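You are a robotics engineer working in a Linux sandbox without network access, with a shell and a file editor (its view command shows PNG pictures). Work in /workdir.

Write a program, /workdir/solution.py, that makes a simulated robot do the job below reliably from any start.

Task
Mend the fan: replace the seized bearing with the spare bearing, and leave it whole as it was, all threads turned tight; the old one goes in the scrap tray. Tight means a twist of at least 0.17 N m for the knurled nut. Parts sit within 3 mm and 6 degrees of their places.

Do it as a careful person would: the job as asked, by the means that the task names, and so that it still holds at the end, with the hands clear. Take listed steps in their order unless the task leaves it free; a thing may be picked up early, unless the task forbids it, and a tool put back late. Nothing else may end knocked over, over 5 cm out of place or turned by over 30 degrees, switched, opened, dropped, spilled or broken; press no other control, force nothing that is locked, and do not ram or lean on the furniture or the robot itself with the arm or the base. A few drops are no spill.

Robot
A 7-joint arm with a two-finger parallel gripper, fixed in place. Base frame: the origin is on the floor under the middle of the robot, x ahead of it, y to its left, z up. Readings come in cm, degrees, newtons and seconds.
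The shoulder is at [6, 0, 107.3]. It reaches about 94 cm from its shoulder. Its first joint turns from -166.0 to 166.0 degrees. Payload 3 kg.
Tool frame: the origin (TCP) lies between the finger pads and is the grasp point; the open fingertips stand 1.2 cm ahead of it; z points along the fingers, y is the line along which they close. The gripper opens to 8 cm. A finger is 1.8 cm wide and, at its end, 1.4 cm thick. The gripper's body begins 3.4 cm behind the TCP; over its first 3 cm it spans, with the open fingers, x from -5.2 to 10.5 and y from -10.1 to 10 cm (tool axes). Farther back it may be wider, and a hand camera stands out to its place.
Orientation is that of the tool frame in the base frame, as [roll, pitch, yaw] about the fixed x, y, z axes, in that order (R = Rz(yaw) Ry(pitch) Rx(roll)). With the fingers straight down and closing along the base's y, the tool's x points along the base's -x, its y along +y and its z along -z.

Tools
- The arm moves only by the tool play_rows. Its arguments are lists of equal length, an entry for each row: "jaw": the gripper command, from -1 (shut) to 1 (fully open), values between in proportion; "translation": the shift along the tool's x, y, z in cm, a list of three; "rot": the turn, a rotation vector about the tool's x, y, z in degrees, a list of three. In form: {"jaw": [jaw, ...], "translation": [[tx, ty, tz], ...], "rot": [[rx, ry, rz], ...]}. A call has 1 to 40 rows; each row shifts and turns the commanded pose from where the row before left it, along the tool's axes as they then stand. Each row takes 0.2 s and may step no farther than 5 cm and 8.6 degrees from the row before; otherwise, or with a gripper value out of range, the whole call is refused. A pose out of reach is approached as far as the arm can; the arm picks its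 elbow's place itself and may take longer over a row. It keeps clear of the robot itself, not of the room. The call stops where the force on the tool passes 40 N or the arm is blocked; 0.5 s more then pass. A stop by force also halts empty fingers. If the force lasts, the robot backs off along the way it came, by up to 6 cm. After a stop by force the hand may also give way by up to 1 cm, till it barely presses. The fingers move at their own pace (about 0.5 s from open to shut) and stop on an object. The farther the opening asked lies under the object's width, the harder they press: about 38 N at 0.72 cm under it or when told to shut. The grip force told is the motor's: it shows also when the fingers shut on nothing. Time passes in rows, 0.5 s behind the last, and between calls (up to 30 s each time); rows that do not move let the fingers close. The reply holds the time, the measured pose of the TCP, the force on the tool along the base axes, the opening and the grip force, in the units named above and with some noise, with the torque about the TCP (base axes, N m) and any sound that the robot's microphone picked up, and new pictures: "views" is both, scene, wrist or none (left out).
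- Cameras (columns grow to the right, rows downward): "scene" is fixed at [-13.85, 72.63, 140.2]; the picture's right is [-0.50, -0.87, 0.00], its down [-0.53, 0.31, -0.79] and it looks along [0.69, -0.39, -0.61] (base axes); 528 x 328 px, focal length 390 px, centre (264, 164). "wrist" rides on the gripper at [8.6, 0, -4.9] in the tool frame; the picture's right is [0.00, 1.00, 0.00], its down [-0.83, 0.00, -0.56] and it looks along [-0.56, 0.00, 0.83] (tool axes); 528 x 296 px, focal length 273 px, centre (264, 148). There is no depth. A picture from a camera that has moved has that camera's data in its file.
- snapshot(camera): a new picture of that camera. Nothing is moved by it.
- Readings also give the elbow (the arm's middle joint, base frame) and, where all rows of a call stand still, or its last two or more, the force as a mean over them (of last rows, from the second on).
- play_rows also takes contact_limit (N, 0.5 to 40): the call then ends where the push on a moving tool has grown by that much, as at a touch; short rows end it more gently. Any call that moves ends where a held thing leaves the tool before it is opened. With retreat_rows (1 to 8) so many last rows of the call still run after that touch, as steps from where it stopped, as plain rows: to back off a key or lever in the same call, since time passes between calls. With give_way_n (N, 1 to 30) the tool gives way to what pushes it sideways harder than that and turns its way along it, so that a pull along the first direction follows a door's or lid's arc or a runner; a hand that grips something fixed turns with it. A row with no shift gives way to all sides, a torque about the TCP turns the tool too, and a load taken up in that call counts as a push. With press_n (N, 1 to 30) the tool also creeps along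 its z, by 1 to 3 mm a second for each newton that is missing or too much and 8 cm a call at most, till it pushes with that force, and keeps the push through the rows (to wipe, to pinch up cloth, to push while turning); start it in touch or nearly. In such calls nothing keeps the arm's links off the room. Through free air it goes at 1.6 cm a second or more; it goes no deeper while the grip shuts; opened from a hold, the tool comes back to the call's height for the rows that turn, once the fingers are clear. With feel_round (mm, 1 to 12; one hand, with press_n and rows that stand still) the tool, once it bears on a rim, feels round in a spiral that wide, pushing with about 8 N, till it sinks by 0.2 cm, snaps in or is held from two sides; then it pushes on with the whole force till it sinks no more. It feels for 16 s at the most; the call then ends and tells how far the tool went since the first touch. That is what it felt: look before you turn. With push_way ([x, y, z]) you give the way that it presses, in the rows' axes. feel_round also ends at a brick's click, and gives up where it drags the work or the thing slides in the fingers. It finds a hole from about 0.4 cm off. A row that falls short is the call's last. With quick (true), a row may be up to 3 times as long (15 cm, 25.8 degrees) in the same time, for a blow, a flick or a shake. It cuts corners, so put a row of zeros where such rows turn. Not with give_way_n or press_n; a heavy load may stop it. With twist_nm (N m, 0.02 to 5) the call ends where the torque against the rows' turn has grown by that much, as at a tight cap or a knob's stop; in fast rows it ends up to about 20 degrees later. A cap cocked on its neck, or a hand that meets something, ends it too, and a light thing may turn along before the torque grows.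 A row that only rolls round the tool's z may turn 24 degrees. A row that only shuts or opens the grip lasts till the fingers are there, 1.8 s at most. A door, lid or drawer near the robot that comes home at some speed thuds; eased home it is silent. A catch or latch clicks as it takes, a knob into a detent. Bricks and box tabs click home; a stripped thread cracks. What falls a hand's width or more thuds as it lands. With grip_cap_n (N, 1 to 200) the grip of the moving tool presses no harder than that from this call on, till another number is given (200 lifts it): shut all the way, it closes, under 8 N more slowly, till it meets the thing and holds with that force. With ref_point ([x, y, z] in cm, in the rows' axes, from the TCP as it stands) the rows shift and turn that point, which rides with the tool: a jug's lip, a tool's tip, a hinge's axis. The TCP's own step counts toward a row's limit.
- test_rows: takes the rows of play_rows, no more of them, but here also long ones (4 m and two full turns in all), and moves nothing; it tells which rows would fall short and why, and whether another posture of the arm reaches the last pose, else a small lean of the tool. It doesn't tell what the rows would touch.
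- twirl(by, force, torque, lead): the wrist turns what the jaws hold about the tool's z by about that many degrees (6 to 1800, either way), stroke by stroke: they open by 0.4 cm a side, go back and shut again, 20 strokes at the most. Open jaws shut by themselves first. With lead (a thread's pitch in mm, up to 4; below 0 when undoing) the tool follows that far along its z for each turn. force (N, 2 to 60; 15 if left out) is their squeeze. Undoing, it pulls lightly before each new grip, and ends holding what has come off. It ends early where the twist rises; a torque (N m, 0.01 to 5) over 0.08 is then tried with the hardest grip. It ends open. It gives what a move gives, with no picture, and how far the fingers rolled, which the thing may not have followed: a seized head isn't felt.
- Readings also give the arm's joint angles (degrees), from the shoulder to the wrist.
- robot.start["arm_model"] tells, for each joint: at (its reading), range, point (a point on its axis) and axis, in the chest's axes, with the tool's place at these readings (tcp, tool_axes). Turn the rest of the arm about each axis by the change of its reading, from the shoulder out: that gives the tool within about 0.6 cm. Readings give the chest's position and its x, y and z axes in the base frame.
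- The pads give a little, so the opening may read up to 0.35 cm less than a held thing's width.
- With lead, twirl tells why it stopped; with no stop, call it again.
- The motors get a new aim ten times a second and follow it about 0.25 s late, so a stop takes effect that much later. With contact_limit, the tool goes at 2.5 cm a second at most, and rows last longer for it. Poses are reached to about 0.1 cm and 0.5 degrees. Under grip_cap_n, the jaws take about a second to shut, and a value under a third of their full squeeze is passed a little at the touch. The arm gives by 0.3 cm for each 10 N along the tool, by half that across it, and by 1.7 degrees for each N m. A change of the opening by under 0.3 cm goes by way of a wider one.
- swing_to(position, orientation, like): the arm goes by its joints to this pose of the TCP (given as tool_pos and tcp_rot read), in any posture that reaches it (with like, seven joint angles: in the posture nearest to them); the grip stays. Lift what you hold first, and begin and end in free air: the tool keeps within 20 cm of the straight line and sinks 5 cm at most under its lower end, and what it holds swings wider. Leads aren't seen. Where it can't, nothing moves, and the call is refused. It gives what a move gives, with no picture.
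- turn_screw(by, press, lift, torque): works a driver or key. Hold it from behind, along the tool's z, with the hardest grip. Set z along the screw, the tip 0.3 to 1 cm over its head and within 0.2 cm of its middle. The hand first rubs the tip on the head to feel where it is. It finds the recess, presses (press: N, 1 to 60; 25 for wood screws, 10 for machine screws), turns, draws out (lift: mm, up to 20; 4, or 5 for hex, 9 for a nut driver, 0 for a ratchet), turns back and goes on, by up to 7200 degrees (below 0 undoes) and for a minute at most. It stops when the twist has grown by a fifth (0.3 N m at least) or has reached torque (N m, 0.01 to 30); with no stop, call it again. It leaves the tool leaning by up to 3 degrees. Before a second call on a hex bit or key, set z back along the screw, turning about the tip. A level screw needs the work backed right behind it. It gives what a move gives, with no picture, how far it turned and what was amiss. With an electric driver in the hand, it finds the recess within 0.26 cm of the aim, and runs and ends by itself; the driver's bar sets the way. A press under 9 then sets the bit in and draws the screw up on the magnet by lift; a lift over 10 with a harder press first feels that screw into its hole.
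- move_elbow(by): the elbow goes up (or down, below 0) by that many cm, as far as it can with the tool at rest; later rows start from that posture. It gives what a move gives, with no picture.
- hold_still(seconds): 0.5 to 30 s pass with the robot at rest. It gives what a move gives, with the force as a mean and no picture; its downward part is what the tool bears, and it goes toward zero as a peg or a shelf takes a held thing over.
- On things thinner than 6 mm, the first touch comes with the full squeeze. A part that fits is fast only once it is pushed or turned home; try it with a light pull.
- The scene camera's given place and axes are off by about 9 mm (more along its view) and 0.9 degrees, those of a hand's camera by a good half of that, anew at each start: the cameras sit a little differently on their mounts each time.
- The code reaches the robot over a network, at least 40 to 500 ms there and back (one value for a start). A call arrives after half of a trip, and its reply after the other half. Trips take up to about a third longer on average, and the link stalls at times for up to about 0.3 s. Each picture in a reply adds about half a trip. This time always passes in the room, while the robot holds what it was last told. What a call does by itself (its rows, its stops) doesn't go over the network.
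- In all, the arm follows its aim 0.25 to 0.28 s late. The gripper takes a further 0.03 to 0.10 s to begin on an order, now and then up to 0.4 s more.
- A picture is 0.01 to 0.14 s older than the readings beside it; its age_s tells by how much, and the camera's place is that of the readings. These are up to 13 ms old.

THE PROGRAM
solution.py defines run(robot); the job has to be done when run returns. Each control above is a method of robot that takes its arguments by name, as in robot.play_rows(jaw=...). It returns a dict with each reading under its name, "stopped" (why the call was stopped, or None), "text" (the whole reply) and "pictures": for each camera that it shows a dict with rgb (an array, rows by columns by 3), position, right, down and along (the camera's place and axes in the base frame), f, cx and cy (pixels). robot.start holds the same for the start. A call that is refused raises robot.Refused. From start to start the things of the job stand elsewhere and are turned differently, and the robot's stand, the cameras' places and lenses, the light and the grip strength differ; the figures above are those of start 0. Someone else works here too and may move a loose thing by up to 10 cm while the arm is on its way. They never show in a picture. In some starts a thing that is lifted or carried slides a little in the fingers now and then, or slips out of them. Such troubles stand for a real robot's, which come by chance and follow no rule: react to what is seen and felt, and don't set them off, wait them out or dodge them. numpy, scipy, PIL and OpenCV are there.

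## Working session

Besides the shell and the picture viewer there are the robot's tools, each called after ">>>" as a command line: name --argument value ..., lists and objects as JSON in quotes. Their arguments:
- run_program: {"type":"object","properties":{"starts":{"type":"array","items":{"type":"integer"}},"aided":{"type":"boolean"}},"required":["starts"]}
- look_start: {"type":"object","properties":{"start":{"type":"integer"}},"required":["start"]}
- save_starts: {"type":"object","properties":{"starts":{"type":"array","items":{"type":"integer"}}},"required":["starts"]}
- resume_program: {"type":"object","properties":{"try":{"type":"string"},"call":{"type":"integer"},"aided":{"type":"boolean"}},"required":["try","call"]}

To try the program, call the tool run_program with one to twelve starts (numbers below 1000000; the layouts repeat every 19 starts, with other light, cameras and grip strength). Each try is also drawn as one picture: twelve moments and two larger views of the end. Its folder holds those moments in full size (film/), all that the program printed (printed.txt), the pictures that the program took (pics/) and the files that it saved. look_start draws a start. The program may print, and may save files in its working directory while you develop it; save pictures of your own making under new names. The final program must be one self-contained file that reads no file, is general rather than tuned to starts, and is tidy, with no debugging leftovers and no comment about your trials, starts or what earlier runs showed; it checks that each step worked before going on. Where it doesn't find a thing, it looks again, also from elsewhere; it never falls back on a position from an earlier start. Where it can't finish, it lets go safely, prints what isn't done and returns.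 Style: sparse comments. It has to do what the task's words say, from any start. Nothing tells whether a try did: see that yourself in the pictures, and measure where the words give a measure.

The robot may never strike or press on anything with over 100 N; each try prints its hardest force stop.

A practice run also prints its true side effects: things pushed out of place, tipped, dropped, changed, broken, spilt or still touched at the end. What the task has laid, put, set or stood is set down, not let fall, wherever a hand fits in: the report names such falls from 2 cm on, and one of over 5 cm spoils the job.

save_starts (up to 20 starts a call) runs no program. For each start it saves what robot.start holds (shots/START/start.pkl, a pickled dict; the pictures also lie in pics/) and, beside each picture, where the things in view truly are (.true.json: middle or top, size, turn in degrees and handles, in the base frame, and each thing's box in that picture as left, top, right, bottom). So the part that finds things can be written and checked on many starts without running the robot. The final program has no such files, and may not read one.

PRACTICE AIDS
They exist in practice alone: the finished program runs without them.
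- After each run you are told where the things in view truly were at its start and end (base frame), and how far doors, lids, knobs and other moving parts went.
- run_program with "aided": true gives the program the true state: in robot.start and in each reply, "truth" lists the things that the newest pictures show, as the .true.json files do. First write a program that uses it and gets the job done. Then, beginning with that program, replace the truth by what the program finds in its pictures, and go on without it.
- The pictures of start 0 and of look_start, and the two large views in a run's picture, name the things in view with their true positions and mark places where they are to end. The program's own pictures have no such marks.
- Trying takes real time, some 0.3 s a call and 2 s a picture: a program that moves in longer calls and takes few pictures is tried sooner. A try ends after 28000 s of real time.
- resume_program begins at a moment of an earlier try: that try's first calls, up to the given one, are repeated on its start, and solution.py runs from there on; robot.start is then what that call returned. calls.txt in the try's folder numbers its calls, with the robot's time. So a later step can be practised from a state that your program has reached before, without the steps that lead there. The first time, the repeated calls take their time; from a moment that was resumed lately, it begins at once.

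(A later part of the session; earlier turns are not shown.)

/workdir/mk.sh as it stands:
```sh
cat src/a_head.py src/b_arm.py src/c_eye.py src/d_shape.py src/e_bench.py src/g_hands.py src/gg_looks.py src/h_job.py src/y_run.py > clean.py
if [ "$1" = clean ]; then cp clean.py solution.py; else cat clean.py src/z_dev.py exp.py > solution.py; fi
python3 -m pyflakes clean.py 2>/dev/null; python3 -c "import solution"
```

```bash
cd /workdir && sh mk.sh clean && sed -n 1,420p clean.py
```

```text
"""Mend the fan: take it apart, swap the bearing, build it up again."""
import itertools
import re
from contextlib import suppress
from functools import cached_property

import cv2
import numpy as np
from scipy import ndimage, optimize, signal
from scipy.spatial.transform import Rotation

UP = np.array([0.0, 0.0, 1.0])
SHOULDER = np.array([6.0, 0.0, 107.3])


class Trouble(Exception):
    """A step went wrong; the caller may try it again."""


def heading(degrees):
    a = np.radians(degrees)
    return np.array([np.cos(a), np.sin(a), 0.0])


def bearing_of(v):
    return np.degrees(np.arctan2(v[1], v[0]))


def wrap(degrees, period=360.0):
    return (degrees + period / 2) % period - period / 2


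def turn(axes, degrees):
    return Rotation.from_euler(axes, degrees, degrees=True).as_matrix()


def attitude(yaw, pitch=0.0, roll=0.0):
    """Tool axes: fingers down, camera side toward yaw and raised by pitch."""
    return turn('ZYX', [yaw, -pitch, 180.0 + roll])


def azimuth(p):
    return bearing_of(np.asarray(p)[:2] - SHOULDER[:2])


def at_height(p, z):
    return np.array([p[0], p[1], z], float)


def apart(a, b):
    return float(np.hypot(a[0] - b[0], a[1] - b[1]))


class Arm:
    """Moves of the hand, in the base frame, on top of play_rows."""

    TWIST = (-100.0, 185.0)  # what the last joint allows, from 'camera toward the robot'

    def __init__(self, robot):
        self.robot = robot
        self.sounds = []
        self.read(robot.start)
        self.opening = self.width

    def read(self, reply):
        self.reply = reply
        self.p = np.array(reply['tool_pos'], float)
        self.R = turn('xyz', reply['tcp_rot'])
        self.width = reply['grip_width']
        self.stopped = reply['stopped']
        self.force = np.array(reply.get('mean force') or reply['wrist_force'], float)
        self.sounds += re.findall(r'[a-z]+', str(reply.get('heard') or ''))
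        yaw, pitch, roll = Rotation.from_matrix(self.R).as_euler('ZYX', degrees=True)
        guess = azimuth(self.p) + 180.0 - reply['joint angles'][6]
        self.angles = np.array([guess + wrap(yaw - guess), -pitch, wrap(roll - 180.0)])
        return reply

    def play(self, shifts, turns, openings=None, **options):
        openings = [self.opening] * len(shifts) if openings is None else openings
        self.opening = openings[-1]
        return self.read(self.robot.play_rows(
            jaw=[float(np.clip(w / 4.0 - 1.0, -1.0, 1.0)) for w in openings],
            translation=np.asarray(shifts, float).tolist(),
            rot=np.asarray(turns, float).tolist(), **options))

    def unwrapped(self, p, yaw):
        middle = azimuth(p) + 180.0 + np.mean(self.TWIST)
        return middle + wrap(yaw - middle)

    def twist(self, p, yaw):
        return self.unwrapped(p, yaw) - azimuth(p) - 180.0

    def allows(self, p, yaw, swing=0.0):
        return self.TWIST[0] + swing <= self.twist(p, yaw) <= self.TWIST[1] - swing

    @staticmethod
    def rows(p0, angles0, p1, angles1, step, turn_step=8.0):
        n = int(max(1, np.ceil(np.linalg.norm(p1 - p0) / step),
                    np.ceil(np.linalg.norm(angles1 - angles0) / turn_step)))
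        axes = [attitude(*(angles0 + (angles1 - angles0) * i / n)) for i in range(n + 1)]
        shifts = [R.T @ (p1 - p0) / n for R in axes[:-1]]
        turns = [Rotation.from_matrix(a.T @ b).as_rotvec(degrees=True) for a, b in zip(axes, axes[1:])]
        return shifts, turns

    def move(self, p, yaw=None, pitch=0.0, roll=0.0, step=4.0, rest=0, **options):
        """Straight to a pose; False if something cut the move short."""
        p = np.asarray(p, float)
        angles = self.angles if yaw is None else np.array([self.unwrapped(p, yaw), pitch, roll])
        shifts, turns = self.rows(self.p, self.angles, p, angles, step, 7.5)
        shifts += [np.zeros(3)] * rest
        turns += [np.zeros(3)] * rest
        views = options.pop('views', 'none')
        for i in range(0, len(shifts), 40):
            last = i + 40 >= len(shifts)
            self.play(shifts[i:i + 40], turns[i:i + 40], views=views if last else 'none', **options)
            if self.stopped or 'out of reach' in self.reply['text']:
                return False
        return True

    def shift(self, by, step=1.0, rest=0, **options):
        """A step from the commanded pose, which keeps whatever push there is."""
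        by = np.asarray(by, float)
        n = int(np.clip(np.ceil(np.linalg.norm(by) / step), 1, 40 - rest))
        self.play([self.R.T @ by / n] * n + [np.zeros(3)] * rest, np.zeros((n + rest, 3)), **options)
        return not self.stopped

    def settle(self, p, within=0.05, height=0.1, tries=6):
        """Work the joints' stiction out until the tool reads p."""
        for _ in range(tries):
            miss = p - self.p
            if np.hypot(*miss[:2]) <= within and abs(miss[2]) <= height:
                return True
            self.shift(miss * 0.75)
        return apart(p, self.p) <= 2 * within

    def grip(self, opening, force=None, rest=1):
        options = {} if force is None else {'grip_cap_n': force}
        self.play(np.zeros((rest, 3)), np.zeros((rest, 3)), [opening] * rest, **options)
        return self.width

    @property
    def contorted(self):
        return abs(self.reply['joint angles'][2]) > 50.0

    def straighten(self):
        """Bring the elbow back over the line from the shoulder to the hand."""
        like = [azimuth(self.p), 10.0, 0.0, self.reply['joint angles'][3], 0.0, 55.0, -self.twist(self.p, self.angles[0])]
        with suppress(self.robot.Refused):
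            self.read(self.robot.swing_to(position=self.p.tolist(), orientation=list(self.reply['tcp_rot']),
                                          like=[float(angle) for angle in like]))

    def could(self, poses):
        """Whether the arm can pass through these (position, yaw, pitch) in turn."""
        shifts, turns = [], []
        p, angles = self.p, self.angles
        for goal, yaw, pitch in poses:
            aim = np.array([self.unwrapped(goal, yaw), pitch, 0.0])
            more = self.rows(p, angles, goal, aim, 4.0, 12.0)
            shifts, turns, p, angles = shifts + more[0], turns + more[1], goal, aim
        reply = self.robot.test_rows(jaw=[self.opening / 4.0 - 1.0] * len(shifts),
                                     translation=np.array(shifts).tolist(), rot=np.array(turns).tolist())
        return 'every row is in reach' in reply['text']


LENS = np.array([[0.0, -0.8264, -0.5631], [1.0, 0.0, 0.0], [0.0, -0.5631, 0.8264]])  # camera axes in the tool


def sample(image, uv):
    """Bilinear values at pixel places of any shape."""
    flat = uv.reshape(-1, 2).astype(np.float32)
    n = len(flat)
    grid = np.resize(flat, (-(-n // 512), 512, 2))
    values = cv2.remap(image, grid, None, cv2.INTER_LINEAR, borderMode=cv2.BORDER_REPLICATE)
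    return values.reshape(-1, *image.shape[2:])[:n].reshape(uv.shape[:-1] + image.shape[2:])


def summit(profile):
    i = int(np.argmax(profile[1:-1])) + 1
    a, b, c = profile[i - 1:i + 2]
    return i + float(np.clip(0.5 * (a - c) / min(a - 2 * b + c, -1e-9), -1, 1))


class Mount:
    """Where the hand camera truly sits on the tool."""

    def __init__(self):
        self.x = np.array([8.6, 0.0, -4.93, 0.0, 0.0, 0.0])

    @staticmethod
    def axes(x):
        return LENS @ Rotation.from_rotvec(x[3:], degrees=True).as_matrix()

    def calibrate(self, views):
        """Fit the mount to features shared by the views and to the open fingertips."""
        first, second, a, b = matched_rays(views)
        if len(a) < 40:
            raise Trouble('too little texture in view to calibrate the hand camera')
        tools = np.array([v.p for v in views])
        axes = np.array([v.R for v in views])
        f, centre = views[0].f, views[0].centre
        tips = fingertip_marks(views)

        def epipolar(x):
            c, r = tools + axes @ x[:3], axes @ self.axes(x)
            base = c[second] - c[first]
            ra, rb = np.einsum('nij,nj->ni', r[first], a), np.einsum('nij,nj->ni', r[second], b)
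            la = np.einsum('nji,nj->ni', r[first], np.cross(base, rb))[:, :2]
            lb = np.einsum('nji,nj->ni', r[second], np.cross(base, ra))[:, :2]
            return f * np.sum(ra * np.cross(base, rb), 1) / np.sqrt(np.sum(la ** 2 + lb ** 2, 1) + 1e-9)

        def fingers(x):
            marks = np.array([[-0.68, -4.018, 1.124], [0.5, -4.6, 1.238], [-0.68, 4.018, 1.124], [0.5, 4.6, 1.238]])
            q = (marks - x[:3]) @ self.axes(x)
            return (f * q[:, :2] / q[:, 2:] + centre)[range(4), [0, 1, 0, 1]] - tips

        x = self.x
        for gate, scale in ((20.0, 3.0), (4.0, 1.0), (1.5, 0.3)):
            good = np.abs(epipolar(x)) < gate

            def misfit(x):
                e = epipolar(x)[good] / scale
                e = np.sign(e) * np.sqrt(np.log1p(e ** 2)) * scale
                return np.concatenate([e, 2.5 * fingers(x), 0.05 * (x - self.x)])
            x = optimize.least_squares(misfit, x).x
        if good.sum() < 30 or np.abs(fingers(x)).max() > 2.5:
            raise Trouble('the hand camera would not calibrate')
        self.x = x
        return triangulate(views, first[good], second[good], a[good], b[good])


def matched_rays(views):
    pairs = []
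    for (i, one), (j, other) in itertools.combinations(enumerate(views), 2):
        (ra, da), (rb, db) = one.features, other.features
        if min(len(ra), len(rb)) > 5 and np.linalg.norm(one.c - other.c) > 3.0:
            pairs += [(i, j, *ra[m.queryIdx], *rb[m.trainIdx]) for m, rival in cv2.BFMatcher().knnMatch(da, db, k=2)
                      if m.distance < 0.8 * rival.distance]
    pairs = np.array(pairs).reshape(-1, 8)
    return pairs[:, 0].astype(int), pairs[:, 1].astype(int), pairs[:, 2:5], pairs[:, 5:]


def triangulate(views, first, second, a, b):
    c, r = np.array([v.c for v in views]), np.array([v.axes for v in views])
    a, b = np.einsum('nij,nj->ni', r[first], a), np.einsum('nij,nj->ni', r[second], b)
    normal = np.cross(a, b)
    square = np.sum(normal ** 2, 1)
    along = np.sum(np.cross(c[second] - c[first], b) * normal, 1) / np.maximum(square, 1e-9)
    sound = (square > 0.03 * np.sum(a ** 2, 1) * np.sum(b ** 2, 1)) & (along > 5)
    return (c[first] + along[:, None] * a)[sound]


def fingertip_marks(views):
    """Inner column and top row of the left and of the right pad."""
    grey = np.mean([v.rgb.mean(2) for v in views if v.width > 7.8], 0)
    top_of_band, columns = int(0.66 * len(grey)), grey.shape[1]
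    marks = []
    for side in (1, -1):
        half = ndimage.gaussian_filter(grey[top_of_band:, ::side][:, :columns // 2], 0.7)
        labels, count = ndimage.label(half < 0.55 * np.median(half[:15, 100:]))
        if not count:
            raise Trouble('the fingertips are not to be seen')
        rows, cols = np.nonzero(labels == 1 + np.argmax(np.bincount(labels.ravel())[1:]))
        top = max(rows.min(), 5)
        inner = int(np.clip(cols[rows < top + 45].max(), 30, columns // 2 - 8))
        down, across = np.gradient(half)
        row = top - 5 + np.mean([summit(-down[top - 5:top + 6, c]) for c in range(inner - 24, inner - 11)])
        edge = [summit(across[r, inner - 6:inner + 6]) for r in range(top + 12, min(top + 34, len(half)))]
        column = inner - 6 + ndimage.uniform_filter1d(np.array(edge), 5).max()
        marks += [column if side > 0 else columns - 1 - column, top_of_band + row]
    return np.array(marks)


class View:
    """A picture of the hand camera, placed by the tool's pose and the mount."""

    def __init__(self, reply, mount):
        picture = reply['pictures']['wrist']
        self.mount = mount
        self.rgb = np.asarray(picture['rgb'], np.uint8)
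        self.f = picture['f']
        self.centre = np.array([picture['cx'], picture['cy']]) - 0.5
        self.p = np.array(reply['tool_pos'], float)
        self.R = np.array([picture['right'], picture['down'], picture['along']], float).T @ LENS.T
        self.width = reply['grip_width']

    @property
    def c(self):
        return self.p + self.R @ self.mount.x[:3]

    @property
    def axes(self):
        return self.R @ Mount.axes(self.mount.x)

    def project(self, points):
        q = (np.asarray(points, float) - self.c) @ self.axes
        return self.f * q[..., :2] / np.maximum(q[..., 2:], 0.05) + self.centre

    def outline(self, solids, grow=0):
        """Mask of convex solids, each given by its corners."""
        mask = np.zeros(self.rgb.shape[:2], np.uint8)
        for corners in solids:
            cv2.fillConvexPoly(mask, cv2.convexHull(np.clip(self.project(corners), -4e3, 4e3).round().astype(np.int32)), 1)
        return cv2.dilate(mask, np.ones((2 * grow + 1,) * 2, np.uint8)) > 0

    @cached_property
    def clear(self):
        """1 where the picture shows neither a finger nor its own border."""
        sections = ((1.25, 0.65, 1.5), (0.8, 0.95, 1.7), (-1.0, 1.1, 2.1), (-2.2, 1.2, 3.4))
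        fingers = [np.array([[x, side * (self.width / 2 + y), z] for z, half, thick in pair
                             for x in (-half, half) for y in (0.0, thick)]) @ self.R.T + self.p
                   for side in (-1, 1) for pair in zip(sections, sections[1:])]
        clear = ~self.outline(fingers, 3)
        clear[:2], clear[-2:], clear[:, :2], clear[:, -2:] = False, False, False, False
        return clear.astype(np.float32)

    @cached_property
    def features(self):
        grey = cv2.cvtColor(self.rgb, cv2.COLOR_RGB2GRAY)
        mask = np.full(grey.shape, 255, np.uint8)
        mask[int(0.7 * len(grey)):, 60:200] = mask[int(0.7 * len(grey)):, -200:-60] = 0
        sift = cv2.SIFT_create(1500, contrastThreshold=0.02, enable_precise_upscale=True)
        keys, looks = sift.detectAndCompute(grey, mask)
        if not keys:
            return np.zeros((0, 3)), None
        uv = (np.array([k.pt for k in keys]) - self.centre) / self.f
        return np.c_[uv, np.ones(len(uv))], np.sqrt(looks / looks.sum(1, keepdims=True))

    @cached_property
    def tone(self):
        """Log brightness, redness and blueness: shade and colour cast only add to these."""
        r, g, b = np.log(self.rgb.astype(np.float32) + 10.0).transpose(2, 0, 1)
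        return np.dstack([(r + g + b) / 3, r - g, b - g])

    @cached_property
    def slopes(self):
        return slopes(self.tone, 0.8)

    @cached_property
    def faint(self):
        """The slope of an edge that just stands out from the picture's noise."""
        return 0.012 + 2.0 * np.percentile(np.sqrt(sum(np.sum(g ** 2, -1) for g in self.slopes)), 30)

    def plan(self, grid, z, hidden=()):
        """The picture laid out on a grid of places at the heights z, and where that is valid."""
        uv = self.project(np.dstack([grid, np.full(grid.shape[:2], z)]))
        seen = sample(self.clear * ~self.outline(hidden), uv) > 0.99
        return sample(self.tone, uv), seen


class RoomView(View):
    """A picture of the fixed camera."""

    c = axes = None

    def __init__(self, picture):
        self.rgb = np.asarray(picture['rgb'], np.uint8)
        self.f = picture['f']
        self.centre = np.array([picture['cx'], picture['cy']]) - 0.5
        self.c = np.array(picture['position'], float)
        self.axes = np.array([picture['right'], picture['down'], picture['along']], float).T
        self.clear = np.pad(np.ones(np.subtract(self.rgb.shape[:2], 4), np.float32), 2)


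def square_grid(centre, half, cell):
    steps = np.arange(-half, half + cell / 2, cell)
    return np.dstack(np.meshgrid(centre[0] + steps, centre[1] + steps))


def slopes(image, blur):
    smooth = cv2.GaussianBlur(image, (0, 0), blur)
    return cv2.Sobel(smooth, -1, 1, 0, ksize=1, scale=0.5), cv2.Sobel(smooth, -1, 0, 1, ksize=1, scale=0.5)


def grain(image, blur, faint):
    """Edges as complex numbers: twice the normal's angle, and a length from 0 (flat) to 1."""
    gx, gy = slopes(image, blur)
    g = gx + 1j * gy
    return (np.sum(g * g, -1) / (np.sum(np.abs(g) ** 2, -1) + faint ** 2)).astype(np.complex64)


def correlate(field, kernel):
    return signal.fftconvolve(field, np.conj(kernel[::-1, ::-1]), 'same').real


def post(foot, radius, height):
    return np.array([foot + radius * heading(a) + z * UP for a in range(0, 360, 30) for z in (0.0, height)])


class Shape:
    """A thing made of upright drums and level bars, with further rings and lines drawn on it."""

    def __init__(self, drums=(), bars=(), rings=(), lines=(), level=0.0, radius=0.0, period=0):
        self.level, self.radius, self.period = level, radius, period  # of its outline from above
        self.drums = list(drums)  # x, radius, bottom, top
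        self.bars = list(bars)  # direction, from, to, half width, bottom, top
        self.rings = list(rings)  # x, radius, height
        self.lines = [np.array(line, float) for line in lines]

    def carrying(self, other, x, z):
        return Shape(self.drums + [(a + x, r, low + z, high + z) for a, r, low, high in other.drums],
                     self.bars + [(*bar[:4], bar[4] + z, bar[5] + z) for bar in other.bars],
                     self.rings + [(a + x, r, h + z) for a, r, h in other.rings],
                     self.lines + [line + (x, 0.0, z) for line in other.lines], self.level, self.radius, self.period)

    @cached_property
    def corners(self):
        rims = [post(np.array([x, 0.0, low]), r, high - low) for x, r, low, high in self.drums]
        return np.concatenate(rims + self.lines)

    def edges(self, eye, spacing):
        """Points on the edges that are in sight from the eye, and the edges' directions there."""
        lines = list(self.lines)
        rings = self.rings + [(x, r, z) for x, r, *ends in self.drums for z in ends]
        for x, r, low, high in self.drums:
            way = eye[:2] - (x, 0.0)
            spread = np.degrees(np.arccos(min(r / max(np.linalg.norm(way), 1e-6), 1.0)))
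            for side in (-1, 1):
                foot = r * heading(bearing_of(way) + side * spread) + (x, 0.0, 0.0)
                lines.append(np.array([foot + low * UP, foot + high * UP]))
        for way, near, far, half, *ends in self.bars:
```

```bash
cd /workdir && sed -n 421,840p clean.py
```

```text
            lines += [np.array([(near, -half, z), (far, -half, z), (far, half, z), (near, half, z)]) @ turn('z', way).T
                      for z in ends]
        points, ways = [], []
        for x, r, z in rings:
            a = np.linspace(0, 2 * np.pi, max(8, int(2 * np.pi * r / spacing)), endpoint=False)
            points.append(np.c_[x + r * np.cos(a), r * np.sin(a), np.full(len(a), z)])
            ways.append(np.c_[-np.sin(a), np.cos(a), np.zeros(len(a))])
        for a, b in (pair for line in lines for pair in zip(line, line[1:])):
            n = max(1, int(np.linalg.norm(b - a) / spacing))
            points.append(a + np.outer((np.arange(n) + 0.5) / n, b - a))
            ways.append(np.tile((b - a) / np.linalg.norm(b - a), (n, 1)))
        points, ways = np.concatenate(points), np.concatenate(ways)
        shown = ~self.hides(points, eye)
        return points[shown], ways[shown]

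    def hides(self, points, eye, skin=0.04):
        rays = eye - points
        rays[np.abs(rays) < 1e-6] = 1e-6
        hidden = np.zeros(len(points), bool)
        for x, r, low, high in self.drums:
            enter, leave = np.sort([(low + skin - points[:, 2]) / rays[:, 2], (high - skin - points[:, 2]) / rays[:, 2]], 0)
            off, enter = points[:, :2] - (x, 0.0), np.maximum(enter, 0.0)
            nearest = np.clip(-np.sum(off * rays[:, :2], 1) / np.sum(rays[:, :2] ** 2, 1), enter, leave)
            hidden |= (enter < leave) & (np.hypot(*(off + nearest[:, None] * rays[:, :2]).T) < r - skin)
        for way, near, far, half, low, high in self.bars:
            axes = turn('z', way)
            sides = np.array([(near + skin, skin - half, low + skin), (far - skin, half - skin, high - skin)])
            enter, leave = np.sort((sides[:, None] - points @ axes) / (rays @ axes), 0)
            hidden |= np.maximum(enter.max(1), 0.0) < leave.min(1)
        return hidden


class Pose:
    """Where a shape stands, and how well the pictures bear that out (0 to 1)."""

    def __init__(self, p, R=0.0, score=0.0):
        self.p = np.array(p, float)
        self.R = turn('z', R) if np.isscalar(R) else R
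        self.score = score

    @property
    def turn(self):
        return bearing_of(self.R[:, 0])

    @property
    def tilt(self):
        return np.degrees(np.arccos(np.clip(self.R[2, 2], -1.0, 1.0)))


def edge_hits(shape, pose, view, reach, hidden):
    """For points of the shape's edges: how they move with the pose, and the picture's edges beside them."""
    eye = (view.c - pose.p) @ pose.R
    points, ways = shape.edges(eye, 3.0 * np.linalg.norm(eye) / view.f)
    points, ways = points @ pose.R.T + pose.p, ways @ pose.R.T
    uv = view.project(points)
    seen = sample(view.clear * ~view.outline(hidden) if hidden else view.clear, uv) > 0.99 if len(uv) else []
    points, ways, uv = points[seen], ways[seen], uv[seen]
    if len(uv) < 5:
        return None
    along = view.project(points + 0.01 * ways) - uv
    along /= np.linalg.norm(along, axis=1, keepdims=True) + 1e-12
    normal = along[:, ::-1] * (1, -1)
    q = (points - view.c) @ view.axes
    moves = (view.f / q[:, 2:] * np.c_[normal, -np.sum(normal * q[:, :2], 1) / q[:, 2]]) @ view.axes.T
    steps = np.arange(-reach - 1.0, reach + 1.1)
    places = uv[:, None] + steps[:, None] * normal[:, None]
    gx, gy = (sample(g, places) for g in view.slopes)
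    across, aside = (np.sum((gx * d[:, :1, None] + gy * d[:, 1:, None]) ** 2, -1) for d in (normal, along))
    a, b, c = np.sqrt(across[:, :-2]), np.sqrt(across[:, 1:-1]), np.sqrt(across[:, 2:])
    clarity = np.maximum(across - 3.0 * aside, 0.0) / (across + aside + view.faint ** 2)
    offsets = steps[1:-1] + np.clip(0.5 * (a - c) / np.minimum(a - 2 * b + c, -1e-9), -0.5, 0.5)
    return np.c_[moves, np.radians(np.cross(points - pose.p, moves))], offsets, clarity[:, 1:-1] * (b >= a) * (b > c)


def fit(shape, views, pose, slack, reaches=(6, 3, 2), hidden=(), frame=np.eye(3)):
    """Slide the shape onto the pictures' edges. slack: how far it may go along and about the frame's axes."""
    span = np.kron(np.eye(2), frame) * slack
    gone = np.zeros(6)
    for reach in reaches:
        hits = [hit for hit in (edge_hits(shape, pose, view, reach, hidden) for view in views) if hit]
        if not hits:
            return Pose(pose.p, pose.R)
        moves, offsets, clarity = (np.concatenate(part) for part in zip(*hits))
        moves, step = moves @ span, np.zeros(6)
        for width in np.geomspace(reach / 2.0, max(reach / 5.0, 0.7), 6):
            weights = clarity * np.exp(-0.5 * ((offsets - (moves @ step)[:, None]) / width) ** 2)
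            weights /= (weights.sum(1, keepdims=True) + 0.2) * 4.0 * width ** 2
            step = np.linalg.solve(moves.T @ (moves * weights.sum(1, keepdims=True)) + np.eye(6),
                                   moves.T @ np.sum(weights * offsets, 1) - gone)
        gone += step
        score = np.mean(np.max(clarity * np.exp(-0.5 * (offsets - (moves @ step)[:, None]) ** 2), 1))
        step = span @ step
        pose = Pose(pose.p + step[:3], Rotation.from_rotvec(step[3:], degrees=True).as_matrix() @ pose.R, score)
    return pose


def edge_plan(views, grid, z, hidden=(), spread=3.0):
    """The views' edges on a level, averaged."""
    total, count = np.zeros(grid.shape[:2], np.complex64), np.zeros(grid.shape[:2], np.float32)
    for view in views:
        image, seen = view.plan(grid, z, hidden)
        if seen.any():
            seen = cv2.erode(seen.astype(np.uint8), np.ones((3, 3), np.uint8))
            total, count = total + seen * grain(image, 0.8, 1.3 * view.faint), count + seen
    field = total / (count + 0.5)
    return field - ndimage.gaussian_filter(field, spread)


def stencil(points, ways, cell):
    half = int(np.abs(points[:, :2]).max() / cell) + 3
    kernel = np.zeros((2 * half + 1,) * 2, np.complex64)
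    column, row = np.round(points[:, :2] / cell).astype(int).T + half
    np.add.at(kernel, (row, column), -(ways[:, 0] + 1j * ways[:, 1]) ** 2 / len(points))
    return kernel


def peaks(response, count, spread):
    """Indices of the highest local maxima."""
    where = np.argwhere(response == ndimage.maximum_filter(response, spread))
    return [tuple(i) for i in where[np.argsort(-response[tuple(where.T)])[:count]]]


def likely_poses(shape, views, centre, half, cell, count=4, hidden=()):
    """Where about the centre the shape may be standing upright."""
    grid = square_grid(centre, half + shape.radius, cell)
    field = edge_plan(views, grid, centre[2] + shape.level, hidden)
    points, ways = shape.edges(1e3 * UP, cell / 2)
    flat = (np.abs(points[:, 2] - shape.level) < 0.8) & (np.abs(ways[:, 2]) < 0.5)
    turns = np.arange(0.0, shape.period, np.degrees(1.5 * cell / shape.radius)) if shape.period else [0.0]
    responses = np.array([correlate(field, stencil(points[flat] @ turn('z', a).T, ways[flat] @ turn('z', a).T, cell))
                          for a in turns])
    response = responses.max(0) * (np.abs(grid - centre[:2]).max(-1) <= half)
    return [Pose(at_height(grid[i], centre[2]), turns[responses[:, i[0], i[1]].argmax()], response[i])
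            for i in peaks(response, count, int(shape.radius / cell) | 1) if response[i] > 0.05]


def tinted_places(tint, views, centre, half, count=4, hidden=()):
    """Where about the centre a small patch stands out from its ground in the given colour."""
    grid = square_grid(centre, half, 0.3)
    total, weight = np.zeros(grid.shape[:2]), np.zeros(grid.shape[:2])
    for view in views:
        image, seen = view.plan(grid, centre[2] + 1.0, hidden)
        hue, seen = image[..., 1:] @ np.float32(tint), seen.astype(np.float32)
        near, far = (cv2.GaussianBlur(hue * seen, (0, 0), blur) / (cv2.GaussianBlur(seen, (0, 0), blur) + 1e-3)
                     for blur in (2.3, 9.0))
        total, weight = total + (near - far) * seen, weight + seen
    response = total / (weight + 0.5)
    return [Pose(at_height(grid[i], centre[2]), 0.0, response[i]) for i in peaks(response, count, 9) if response[i] > 0.05]


def table_edges(views, middle, inside, hidden):
    """The long straight edges round some points inside, as (outward normal, offset)."""
    grid = square_grid(middle, 75.0, 0.5)
    field = edge_plan(views, grid, middle[2], hidden)
    xy, field = grid[np.abs(field) > 0.15] - middle[:2], field[np.abs(field) > 0.15]

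    def votes(way):
        facing = np.maximum((field * np.exp(-2j * np.radians(way))).real - 0.7 * np.abs(field), 0.0)
        beside = np.abs(xy @ heading(way + 90)[:2]) < 45.0
        beyond = np.arange(70) > ((inside - middle) @ heading(way)).max() - 1.5
        return np.histogram(xy @ heading(way)[:2], 70, (0.0, 70.0), weights=facing * beside)[0] * beyond

    strength, edges = np.array([votes(way).max() for way in range(360)]), []
    for way in sorted(range(strength.reshape(4, 90).sum(0).argmax(), 360, 90), key=lambda way: -strength[way]):
        counts, normal = votes(way), heading(way)[:2]
        if counts.max() > 5.0:
            offset = np.argmax(counts > 0.6 * counts.max())
            edges.append((normal, middle[:2] @ normal + offset))
            field = field * (xy @ normal < offset + 2.5)
    return edges


def best(poses):
    return max(poses, key=lambda pose: pose.score, default=Pose(np.zeros(3)))


def ears(half, far, low, high):
    return [(way, 4.2, far, half, low, high) for way in (0, 180)]


def oblong(x, y, z, corner=0.7):
    return ([[(side * x, corner - y, z), (side * x, y - corner, z)] for side in (-1, 1)]
            + [[(corner - x, side * y, z), (x - corner, side * y, z)] for side in (-1, 1)])


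BLADE = [(1.9, -23, 0.5), (7.52, -23, 0.5), (7.52, -8.5, 0.87), (7.52, 6, 1.24), (7.52, 20.7, 1.62), (7.52, 35.3, 2.0),
         (4.7, 29.4, 2.0), (1.9, 23.5, 2.0)]
IMPELLER = Shape([(0, 1.88, 0.6, 3.15)], level=1.25, radius=7.6, period=72,
                 lines=[[r * heading(a + 72 * k) + z * UP for r, a, z in BLADE] for k in range(5)])
SHIELD = Shape([(0, 4.5, 0, 0.38), (0, 1.82, 1.1, 2.6)], ears(1.0, 6.3, 0, 0.37),
               [(0, 0.6, 2.6), (5.3, 0.32, 0.37), (-5.3, 0.32, 0.37)], level=0.3, radius=6.4, period=180)
NUT = Shape([(0, 1.14, 0.7, 1.7), (0, 0.55, 0, 0.7)], rings=[(0, 0.27, 1.7), (0, 0.27, 0)], level=1.7, radius=1.2)
OLD_BEARING = Shape([(0, 1.5, 0, 0.9)], rings=[(0, 0.52, 0.9), (0, 0.52, 0)], level=0.9, radius=1.5)
SPARE_BEARING = Shape([(0, 1.5, 0, 0.9)], rings=[(0, r, z) for r in (0.52, 0.79, 1.21) for z in (0, 0.9)], level=0.9, radius=1.5)
MOTOR = Shape([(0, 4.5, 0.85, 6.2), (0, 0.49, 6.2, 12.46), (5.3, 0.25, 6.2, 7.68), (-5.3, 0.25, 6.2, 7.68)],
              ears(0.93, 6.12, 5.8, 6.15) + [(way, 4.0, 8.9, 0.78, 0, 0.2) for way in (90, 210, 330)],
              level=6.2, radius=6.4, period=180)
ROTOR = Shape(rings=[(0, 4.16, 0), (0, 2.1, 0.07)])
TRAY = Shape(lines=oblong(5.0, 6.5, 2.45) + oblong(4.7, 6.2, 2.45), level=2.45, radius=8.2, period=180)


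class Part:
    """A loose part of the fan: its make, and what is known of its whereabouts."""

    # shape, width in the grip, opening, TCP over its underside, underside over the table when built in
    MAKES = {'impeller': (IMPELLER, 3.68, 6.0, 3.4, 10.6),
             'end shield': (SHIELD, 3.74, 5.6, 3.15, 6.2),
             'nut': (NUT, 2.2, 3.5, 1.8, 6.6),
             'seized bearing': (OLD_BEARING, 2.9, 4.3, 1.42, 6.6),
             'spare bearing': (SPARE_BEARING, 2.9, 4.6, 1.42, 6.6)}
    # colour against the table, height of the middle of the gripped band, tilts at which it can rest
    SMALL = {'nut': ((0.2, -1.0), 1.2, (0, 50, 90, 180)),
             'seized bearing': ((1.0, 0.0), 0.45, (0, 90)),
             'spare bearing': ((-0.4, 0.9), 0.45, (0, 90))}

    def __init__(self, kind, side=0):
        self.kind, self.side = kind, side
        self.shape, self.width, self.opening, self.hang, self.seat = self.MAKES[kind]
        self.tint, self.waist, self.tilts = self.SMALL.get(kind, (None, self.hang - 0.8, (0,)))
        self.radius, self.height = self.shape.radius, self.shape.corners[:, 2].max()
        self.place = 'fan'  # or 'loose' (on its pin), 'hand', 'table', 'lost', 'tray'
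        self.pose = None  # where it was last seen
        self.in_hand = None  # its pose in the tool frame
        self.held_at = self.width
        self.home_turn = 0.0  # from the line of the studs

    @property
    def on_fan(self):
        return self.place in ('fan', 'loose')

    def depth(self, R):
        """How far the held part reaches below the TCP with the tool's axes at R."""
        return -min((self.shape.corners @ self.in_hand.R.T @ R[2]).min(), 0.0) - self.in_hand.p @ R[2]

    def resting_poses(self, p):
        for tilt in self.tilts:
            for way in range(0, 360 if tilt % 180 else 1, 30):
                R = turn('ZY', [way, tilt])
                yield Pose(at_height(p - self.waist * R[:, 2], p[2] - (self.shape.corners @ R[2]).min()), R)


class Bench:
    """The table and what stands on it, for keeping the hand clear."""

    STUD, STUD_TOP, SHAFT_TOP = 5.3, 7.8, 12.6

    def __init__(self, parts):
        self.parts = parts
        self.table = self.motor = self.tray = self.board = None
        self.edges = []

    def seat_of(self, part):
        return self.motor.p + self.motor.R @ (part.side * self.STUD, 0.0, part.seat)

    def assembly(self):
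        """The motor with what is on it now, bar the impeller."""
        parts = [part for part in self.parts if part.place == 'fan' and part.shape is not IMPELLER]
        closed = any(part.shape is SHIELD for part in parts)
        shape = MOTOR if closed else MOTOR.carrying(ROTOR, 0.0, 6.2)
        for part in parts:
            if not closed or 'bearing' not in part.kind:
                shape = shape.carrying(part.shape, part.side * self.STUD, part.seat)
        return shape

    def posts(self, but=None):
        """Obstacles as upright cylinders: middle, radius, height."""
        p, R = self.motor.p, self.motor.R
        posts = [(p, 4.6, 6.3), (p, 0.5, self.SHAFT_TOP)]
        posts += [(p + R @ heading(way) * r, 1.2, 0.3) for way in (90, 210, 330) for r in (5.5, 7.0, 8.2)]
        posts += [(p + side * self.STUD * R[:, 0], *size) for side in (-1, 1) for size in ((1.3, 6.6), (0.3, self.STUD_TOP))]
        if self.tray:
            posts += [(self.tray.p + s * 2.0 * self.tray.R[:, 1], 6.8, 2.5) for s in (-1, 1)]
        for part in self.parts:
            if part is not but and part.place == 'table':
                posts.append((part.pose.p, part.radius, part.height))
            elif part is not but and part.on_fan:
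                posts.append((self.seat_of(part), part.radius, part.seat + part.height + 0.8 * (part.place == 'loose')))
        return posts

    def footprints(self):
        """Points that are surely over the table."""
        points = [post(self.motor.p, 6.0, 0.0), post(self.tray.p, 5.0, 0.0)]
        return np.concatenate(points + ([[self.board.foot + 20.0 * self.board.rise]] if self.board else []))

    @property
    def walls(self):
        """Edges that may have a wall behind them: all but those by the robot and by the tray."""
        return [(normal, offset) for normal, offset in self.edges
                if SHOULDER[:2] @ normal < offset and self.tray.p[:2] @ normal < offset - 18.0]

    def off_walls(self, p):
        """The nearest place where the hand is free to turn."""
        p = np.array(p, float)
        for normal, offset in self.walls:
            p[:2] -= max(p[:2] @ normal - offset + 14.0, 0.0) * normal
        return p

    def room(self, p, yaw, pitch=0.0, opening=4.0, but=None, walls=True):
        """The least gap between the hand, with what it holds, and anything on or by the table."""
        R = attitude(yaw, pitch)
        points = np.vstack([hand_points(opening) @ R.T + p, wrist_centre(p, R) + WRIST])
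        girth = np.zeros(len(points))
        if but and but.place == 'hand':
            points = np.vstack([points, at_height(p + R @ but.in_hand.p, p[2] - but.depth(R))])
            girth = np.append(girth, but.radius)
        gaps = [np.maximum(np.hypot(*(points[:, :2] - middle[:2]).T) - radius - girth, points[:, 2] - self.table - height).min()
                for middle, radius, height in self.posts(but)]
        gaps += [(offset - 1.0 - points[:, :2] @ normal - girth).min() for normal, offset in self.walls if walls]
        return min(gaps + [(self.board.gap(points) - girth).min() if self.board else np.inf])

    def screens(self):
        """What may hide a thing on the table, as corners of solids."""
        solids = [post(self.motor.p + 0.8 * UP, 4.6, 6.2), post(self.motor.p + 6.0 * UP, 0.7, 6.7)]
        solids += [post(self.seat_of(part), part.radius, part.height) for part in self.parts if part.on_fan]
        return solids + ([self.board.corners()] if self.board else [])

    def margin(self, xy):
        """How far inside the table's edges places lie."""
        xy = np.asarray(xy)[..., :2]
        return np.min([offset - xy @ normal for normal, offset in self.edges] + [np.full(xy.shape[:-1], 99.0)], 0)

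    def parking_costs(self, part, start, xy):
        reach, margin = np.hypot(*(xy - SHOULDER[:2]).T), self.margin(xy)
        gap = np.min([np.hypot(*(xy - middle[:2]).T) - radius for middle, radius, _ in self.posts(part)], 0) - max(part.radius, 3.0)
        for normal, offset in self.walls:
            gap = np.minimum(gap, offset - 11.0 - xy @ normal)
        if self.board:
            gap = np.minimum(gap, (xy - self.board.foot[:2]) @ heading(bearing_of(self.board.normal))[:2] - max(part.radius, 6.5))
        from_motor = np.hypot(*(xy - self.motor.p[:2]).T)
        cost = (np.hypot(*(xy - start[:2]).T) + 4.0 * np.maximum(5.0 - gap, 0) + 2.5 * np.maximum(13.0 - margin, 0)
                + 4.0 * np.maximum(max(15.0, 12.0 + part.radius) - from_motor, 0)
                + 2.0 * np.maximum(reach - 67.0, 0) + 0.5 * np.maximum(44.0 - reach, 0))
        return np.where((gap > 0.8) & (from_motor > 13.0) & (reach > 32.0) & (reach < 78.5) & (margin > 5.5), cost, np.inf)

    def parking(self, part, start):
        """Free places on the table for a part, the handiest first; a place for the end shield is kept."""
        xy = square_grid(self.motor.p, 45.0, 1.5).reshape(-1, 2)
        cost = self.parking_costs(part, start, xy)
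        for later in self.parts:
            if later.shape is SHIELD and later is not part and later.on_fan:
                costs = self.parking_costs(later, self.motor.p, xy)
                kept = np.argsort(costs)[:400]
                gap = np.linalg.norm(xy[:, None] - xy[kept], axis=-1) - max(part.radius, 3.0) - later.radius
                cost += np.minimum(costs[kept] + 4.0 * np.maximum(5.0 - gap, 0) + 500.0 * (gap < 1.5), 500.0).min(1)
        return [at_height(xy[i], self.table) for i in np.argsort(cost) if np.isfinite(cost[i])]


WRIST = np.array([r * heading(a) - np.sqrt(81.0 - r * r) * UP for r in (2.0, 5.0, 7.5, 9.0) for a in range(0, 360, 20)])


def wrist_centre(p, R):
    along = R[:, 2]
    back = -heading(azimuth(p - 20.7 * along))
    back -= along * (back @ along)
    return p - 20.7 * along + 8.8 * back / np.linalg.norm(back)


def reach_left(p, R):
    distance = np.linalg.norm(wrist_centre(p, R) - SHOULDER)
    return min(70.5 - distance, distance - 22.5)


def hand_points(opening):
    fingers = [(x, side * (opening / 2 + y), z) for x in (-0.9, 0.9) for side in (-1, 1)
               for y, z in ((0.0, 1.2), (1.4, 1.2), (2.2, -1.0), (3.4, -2.4))]
    body = [(x, y, z) for x in (-2.8, 0.0, 2.8) for y in np.linspace(-10.1, 10.1, 21) for z in (-3.4, -7.0)]
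    camera = [(x, y, z) for x in (-5.2, 7.0, 8.7, 10.5) for y in np.linspace(-4.5, 4.5, 7) for z in (-4.0, -8.0)]
    flange = [7.5 * heading(a) - z * UP for a in range(0, 360, 30) for z in (12.0, 18.0, 24.0, 30.0)]
    return np.array(fingers + body + camera + flange)


class Board:
    """The leaflet: a board that leans back, with a prop behind it."""

    WIDTH, HEIGHT = 42.0, 27.0

    def __init__(self, points, table, views):
        self.foot, self.normal = points.mean(0), np.linalg.svd(points - points.mean(0), full_matrices=False)[2][2]
        self.normal = self.normal * np.sign(self.normal[2])
        self.along = heading(bearing_of(self.normal) + 90)
        self.rise = np.cross(self.normal, self.along)
        self.foot = self.foot - self.rise * (self.foot[2] - table) / self.rise[2]
        low, high = np.percentile((points - self.foot) @ self.along, (15, 85))
        self.span = self.find_ends(views, min(low, high - self.WIDTH) - 1.0, max(high, low + self.WIDTH) + 1.0)

    def find_ends(self, views, low, high):
        """The two upright edges a board's width apart, if they show between low and high."""
        steps, width = np.arange(low - 1.0, high + 1.0, 0.25), int(self.WIDTH / 0.25)
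        face = self.foot + steps[:, None] * self.along + np.arange(2.0, 28.0, 0.25)[:, None, None] * self.rise
        profile = edge_plan(views, face[..., :2], face[..., 2], (), 8.0).real.mean(0)
        pairs = profile[:-width] + profile[width:]
        start = steps[pairs.argmax()]
        return (start - 1.0, start + self.WIDTH + 1.0) if pairs.max() > 0.3 else (low, high)

    @classmethod
    def among(cls, points, table, views):
        points = points[points[:, 2] > table + 1.0]
        best = np.zeros(len(points), bool)
        rng = np.random.default_rng(0)
        for _ in range(600 if len(points) > 20 else 0):
            a, b, c = points[rng.choice(len(points), 3, replace=False)]
            normal = np.cross(b - a, c - a)
            normal /= np.linalg.norm(normal) + 1e-9
            near = np.abs((points - a) @ normal) < 0.35
            if 0.35 < abs(normal[2]) < 0.8 and near.sum() > best.sum():
                best = near
        return cls(points[best], table, views) if best.sum() >= 20 else None

    def gap(self, points):
        d = points - self.foot
        side = d @ self.along
        return np.max([d @ self.normal, self.span[0] - side, side - self.span[1], d[:, 2] - self.HEIGHT], 0)

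    def corners(self):
        top = self.rise * self.HEIGHT / self.rise[2]
        return np.array([self.foot + s * self.along + up for s in self.span
                         for up in (0.8 * self.normal * (1, 1, 0), top, top * (1, 1, 0))])


class Hands:
```

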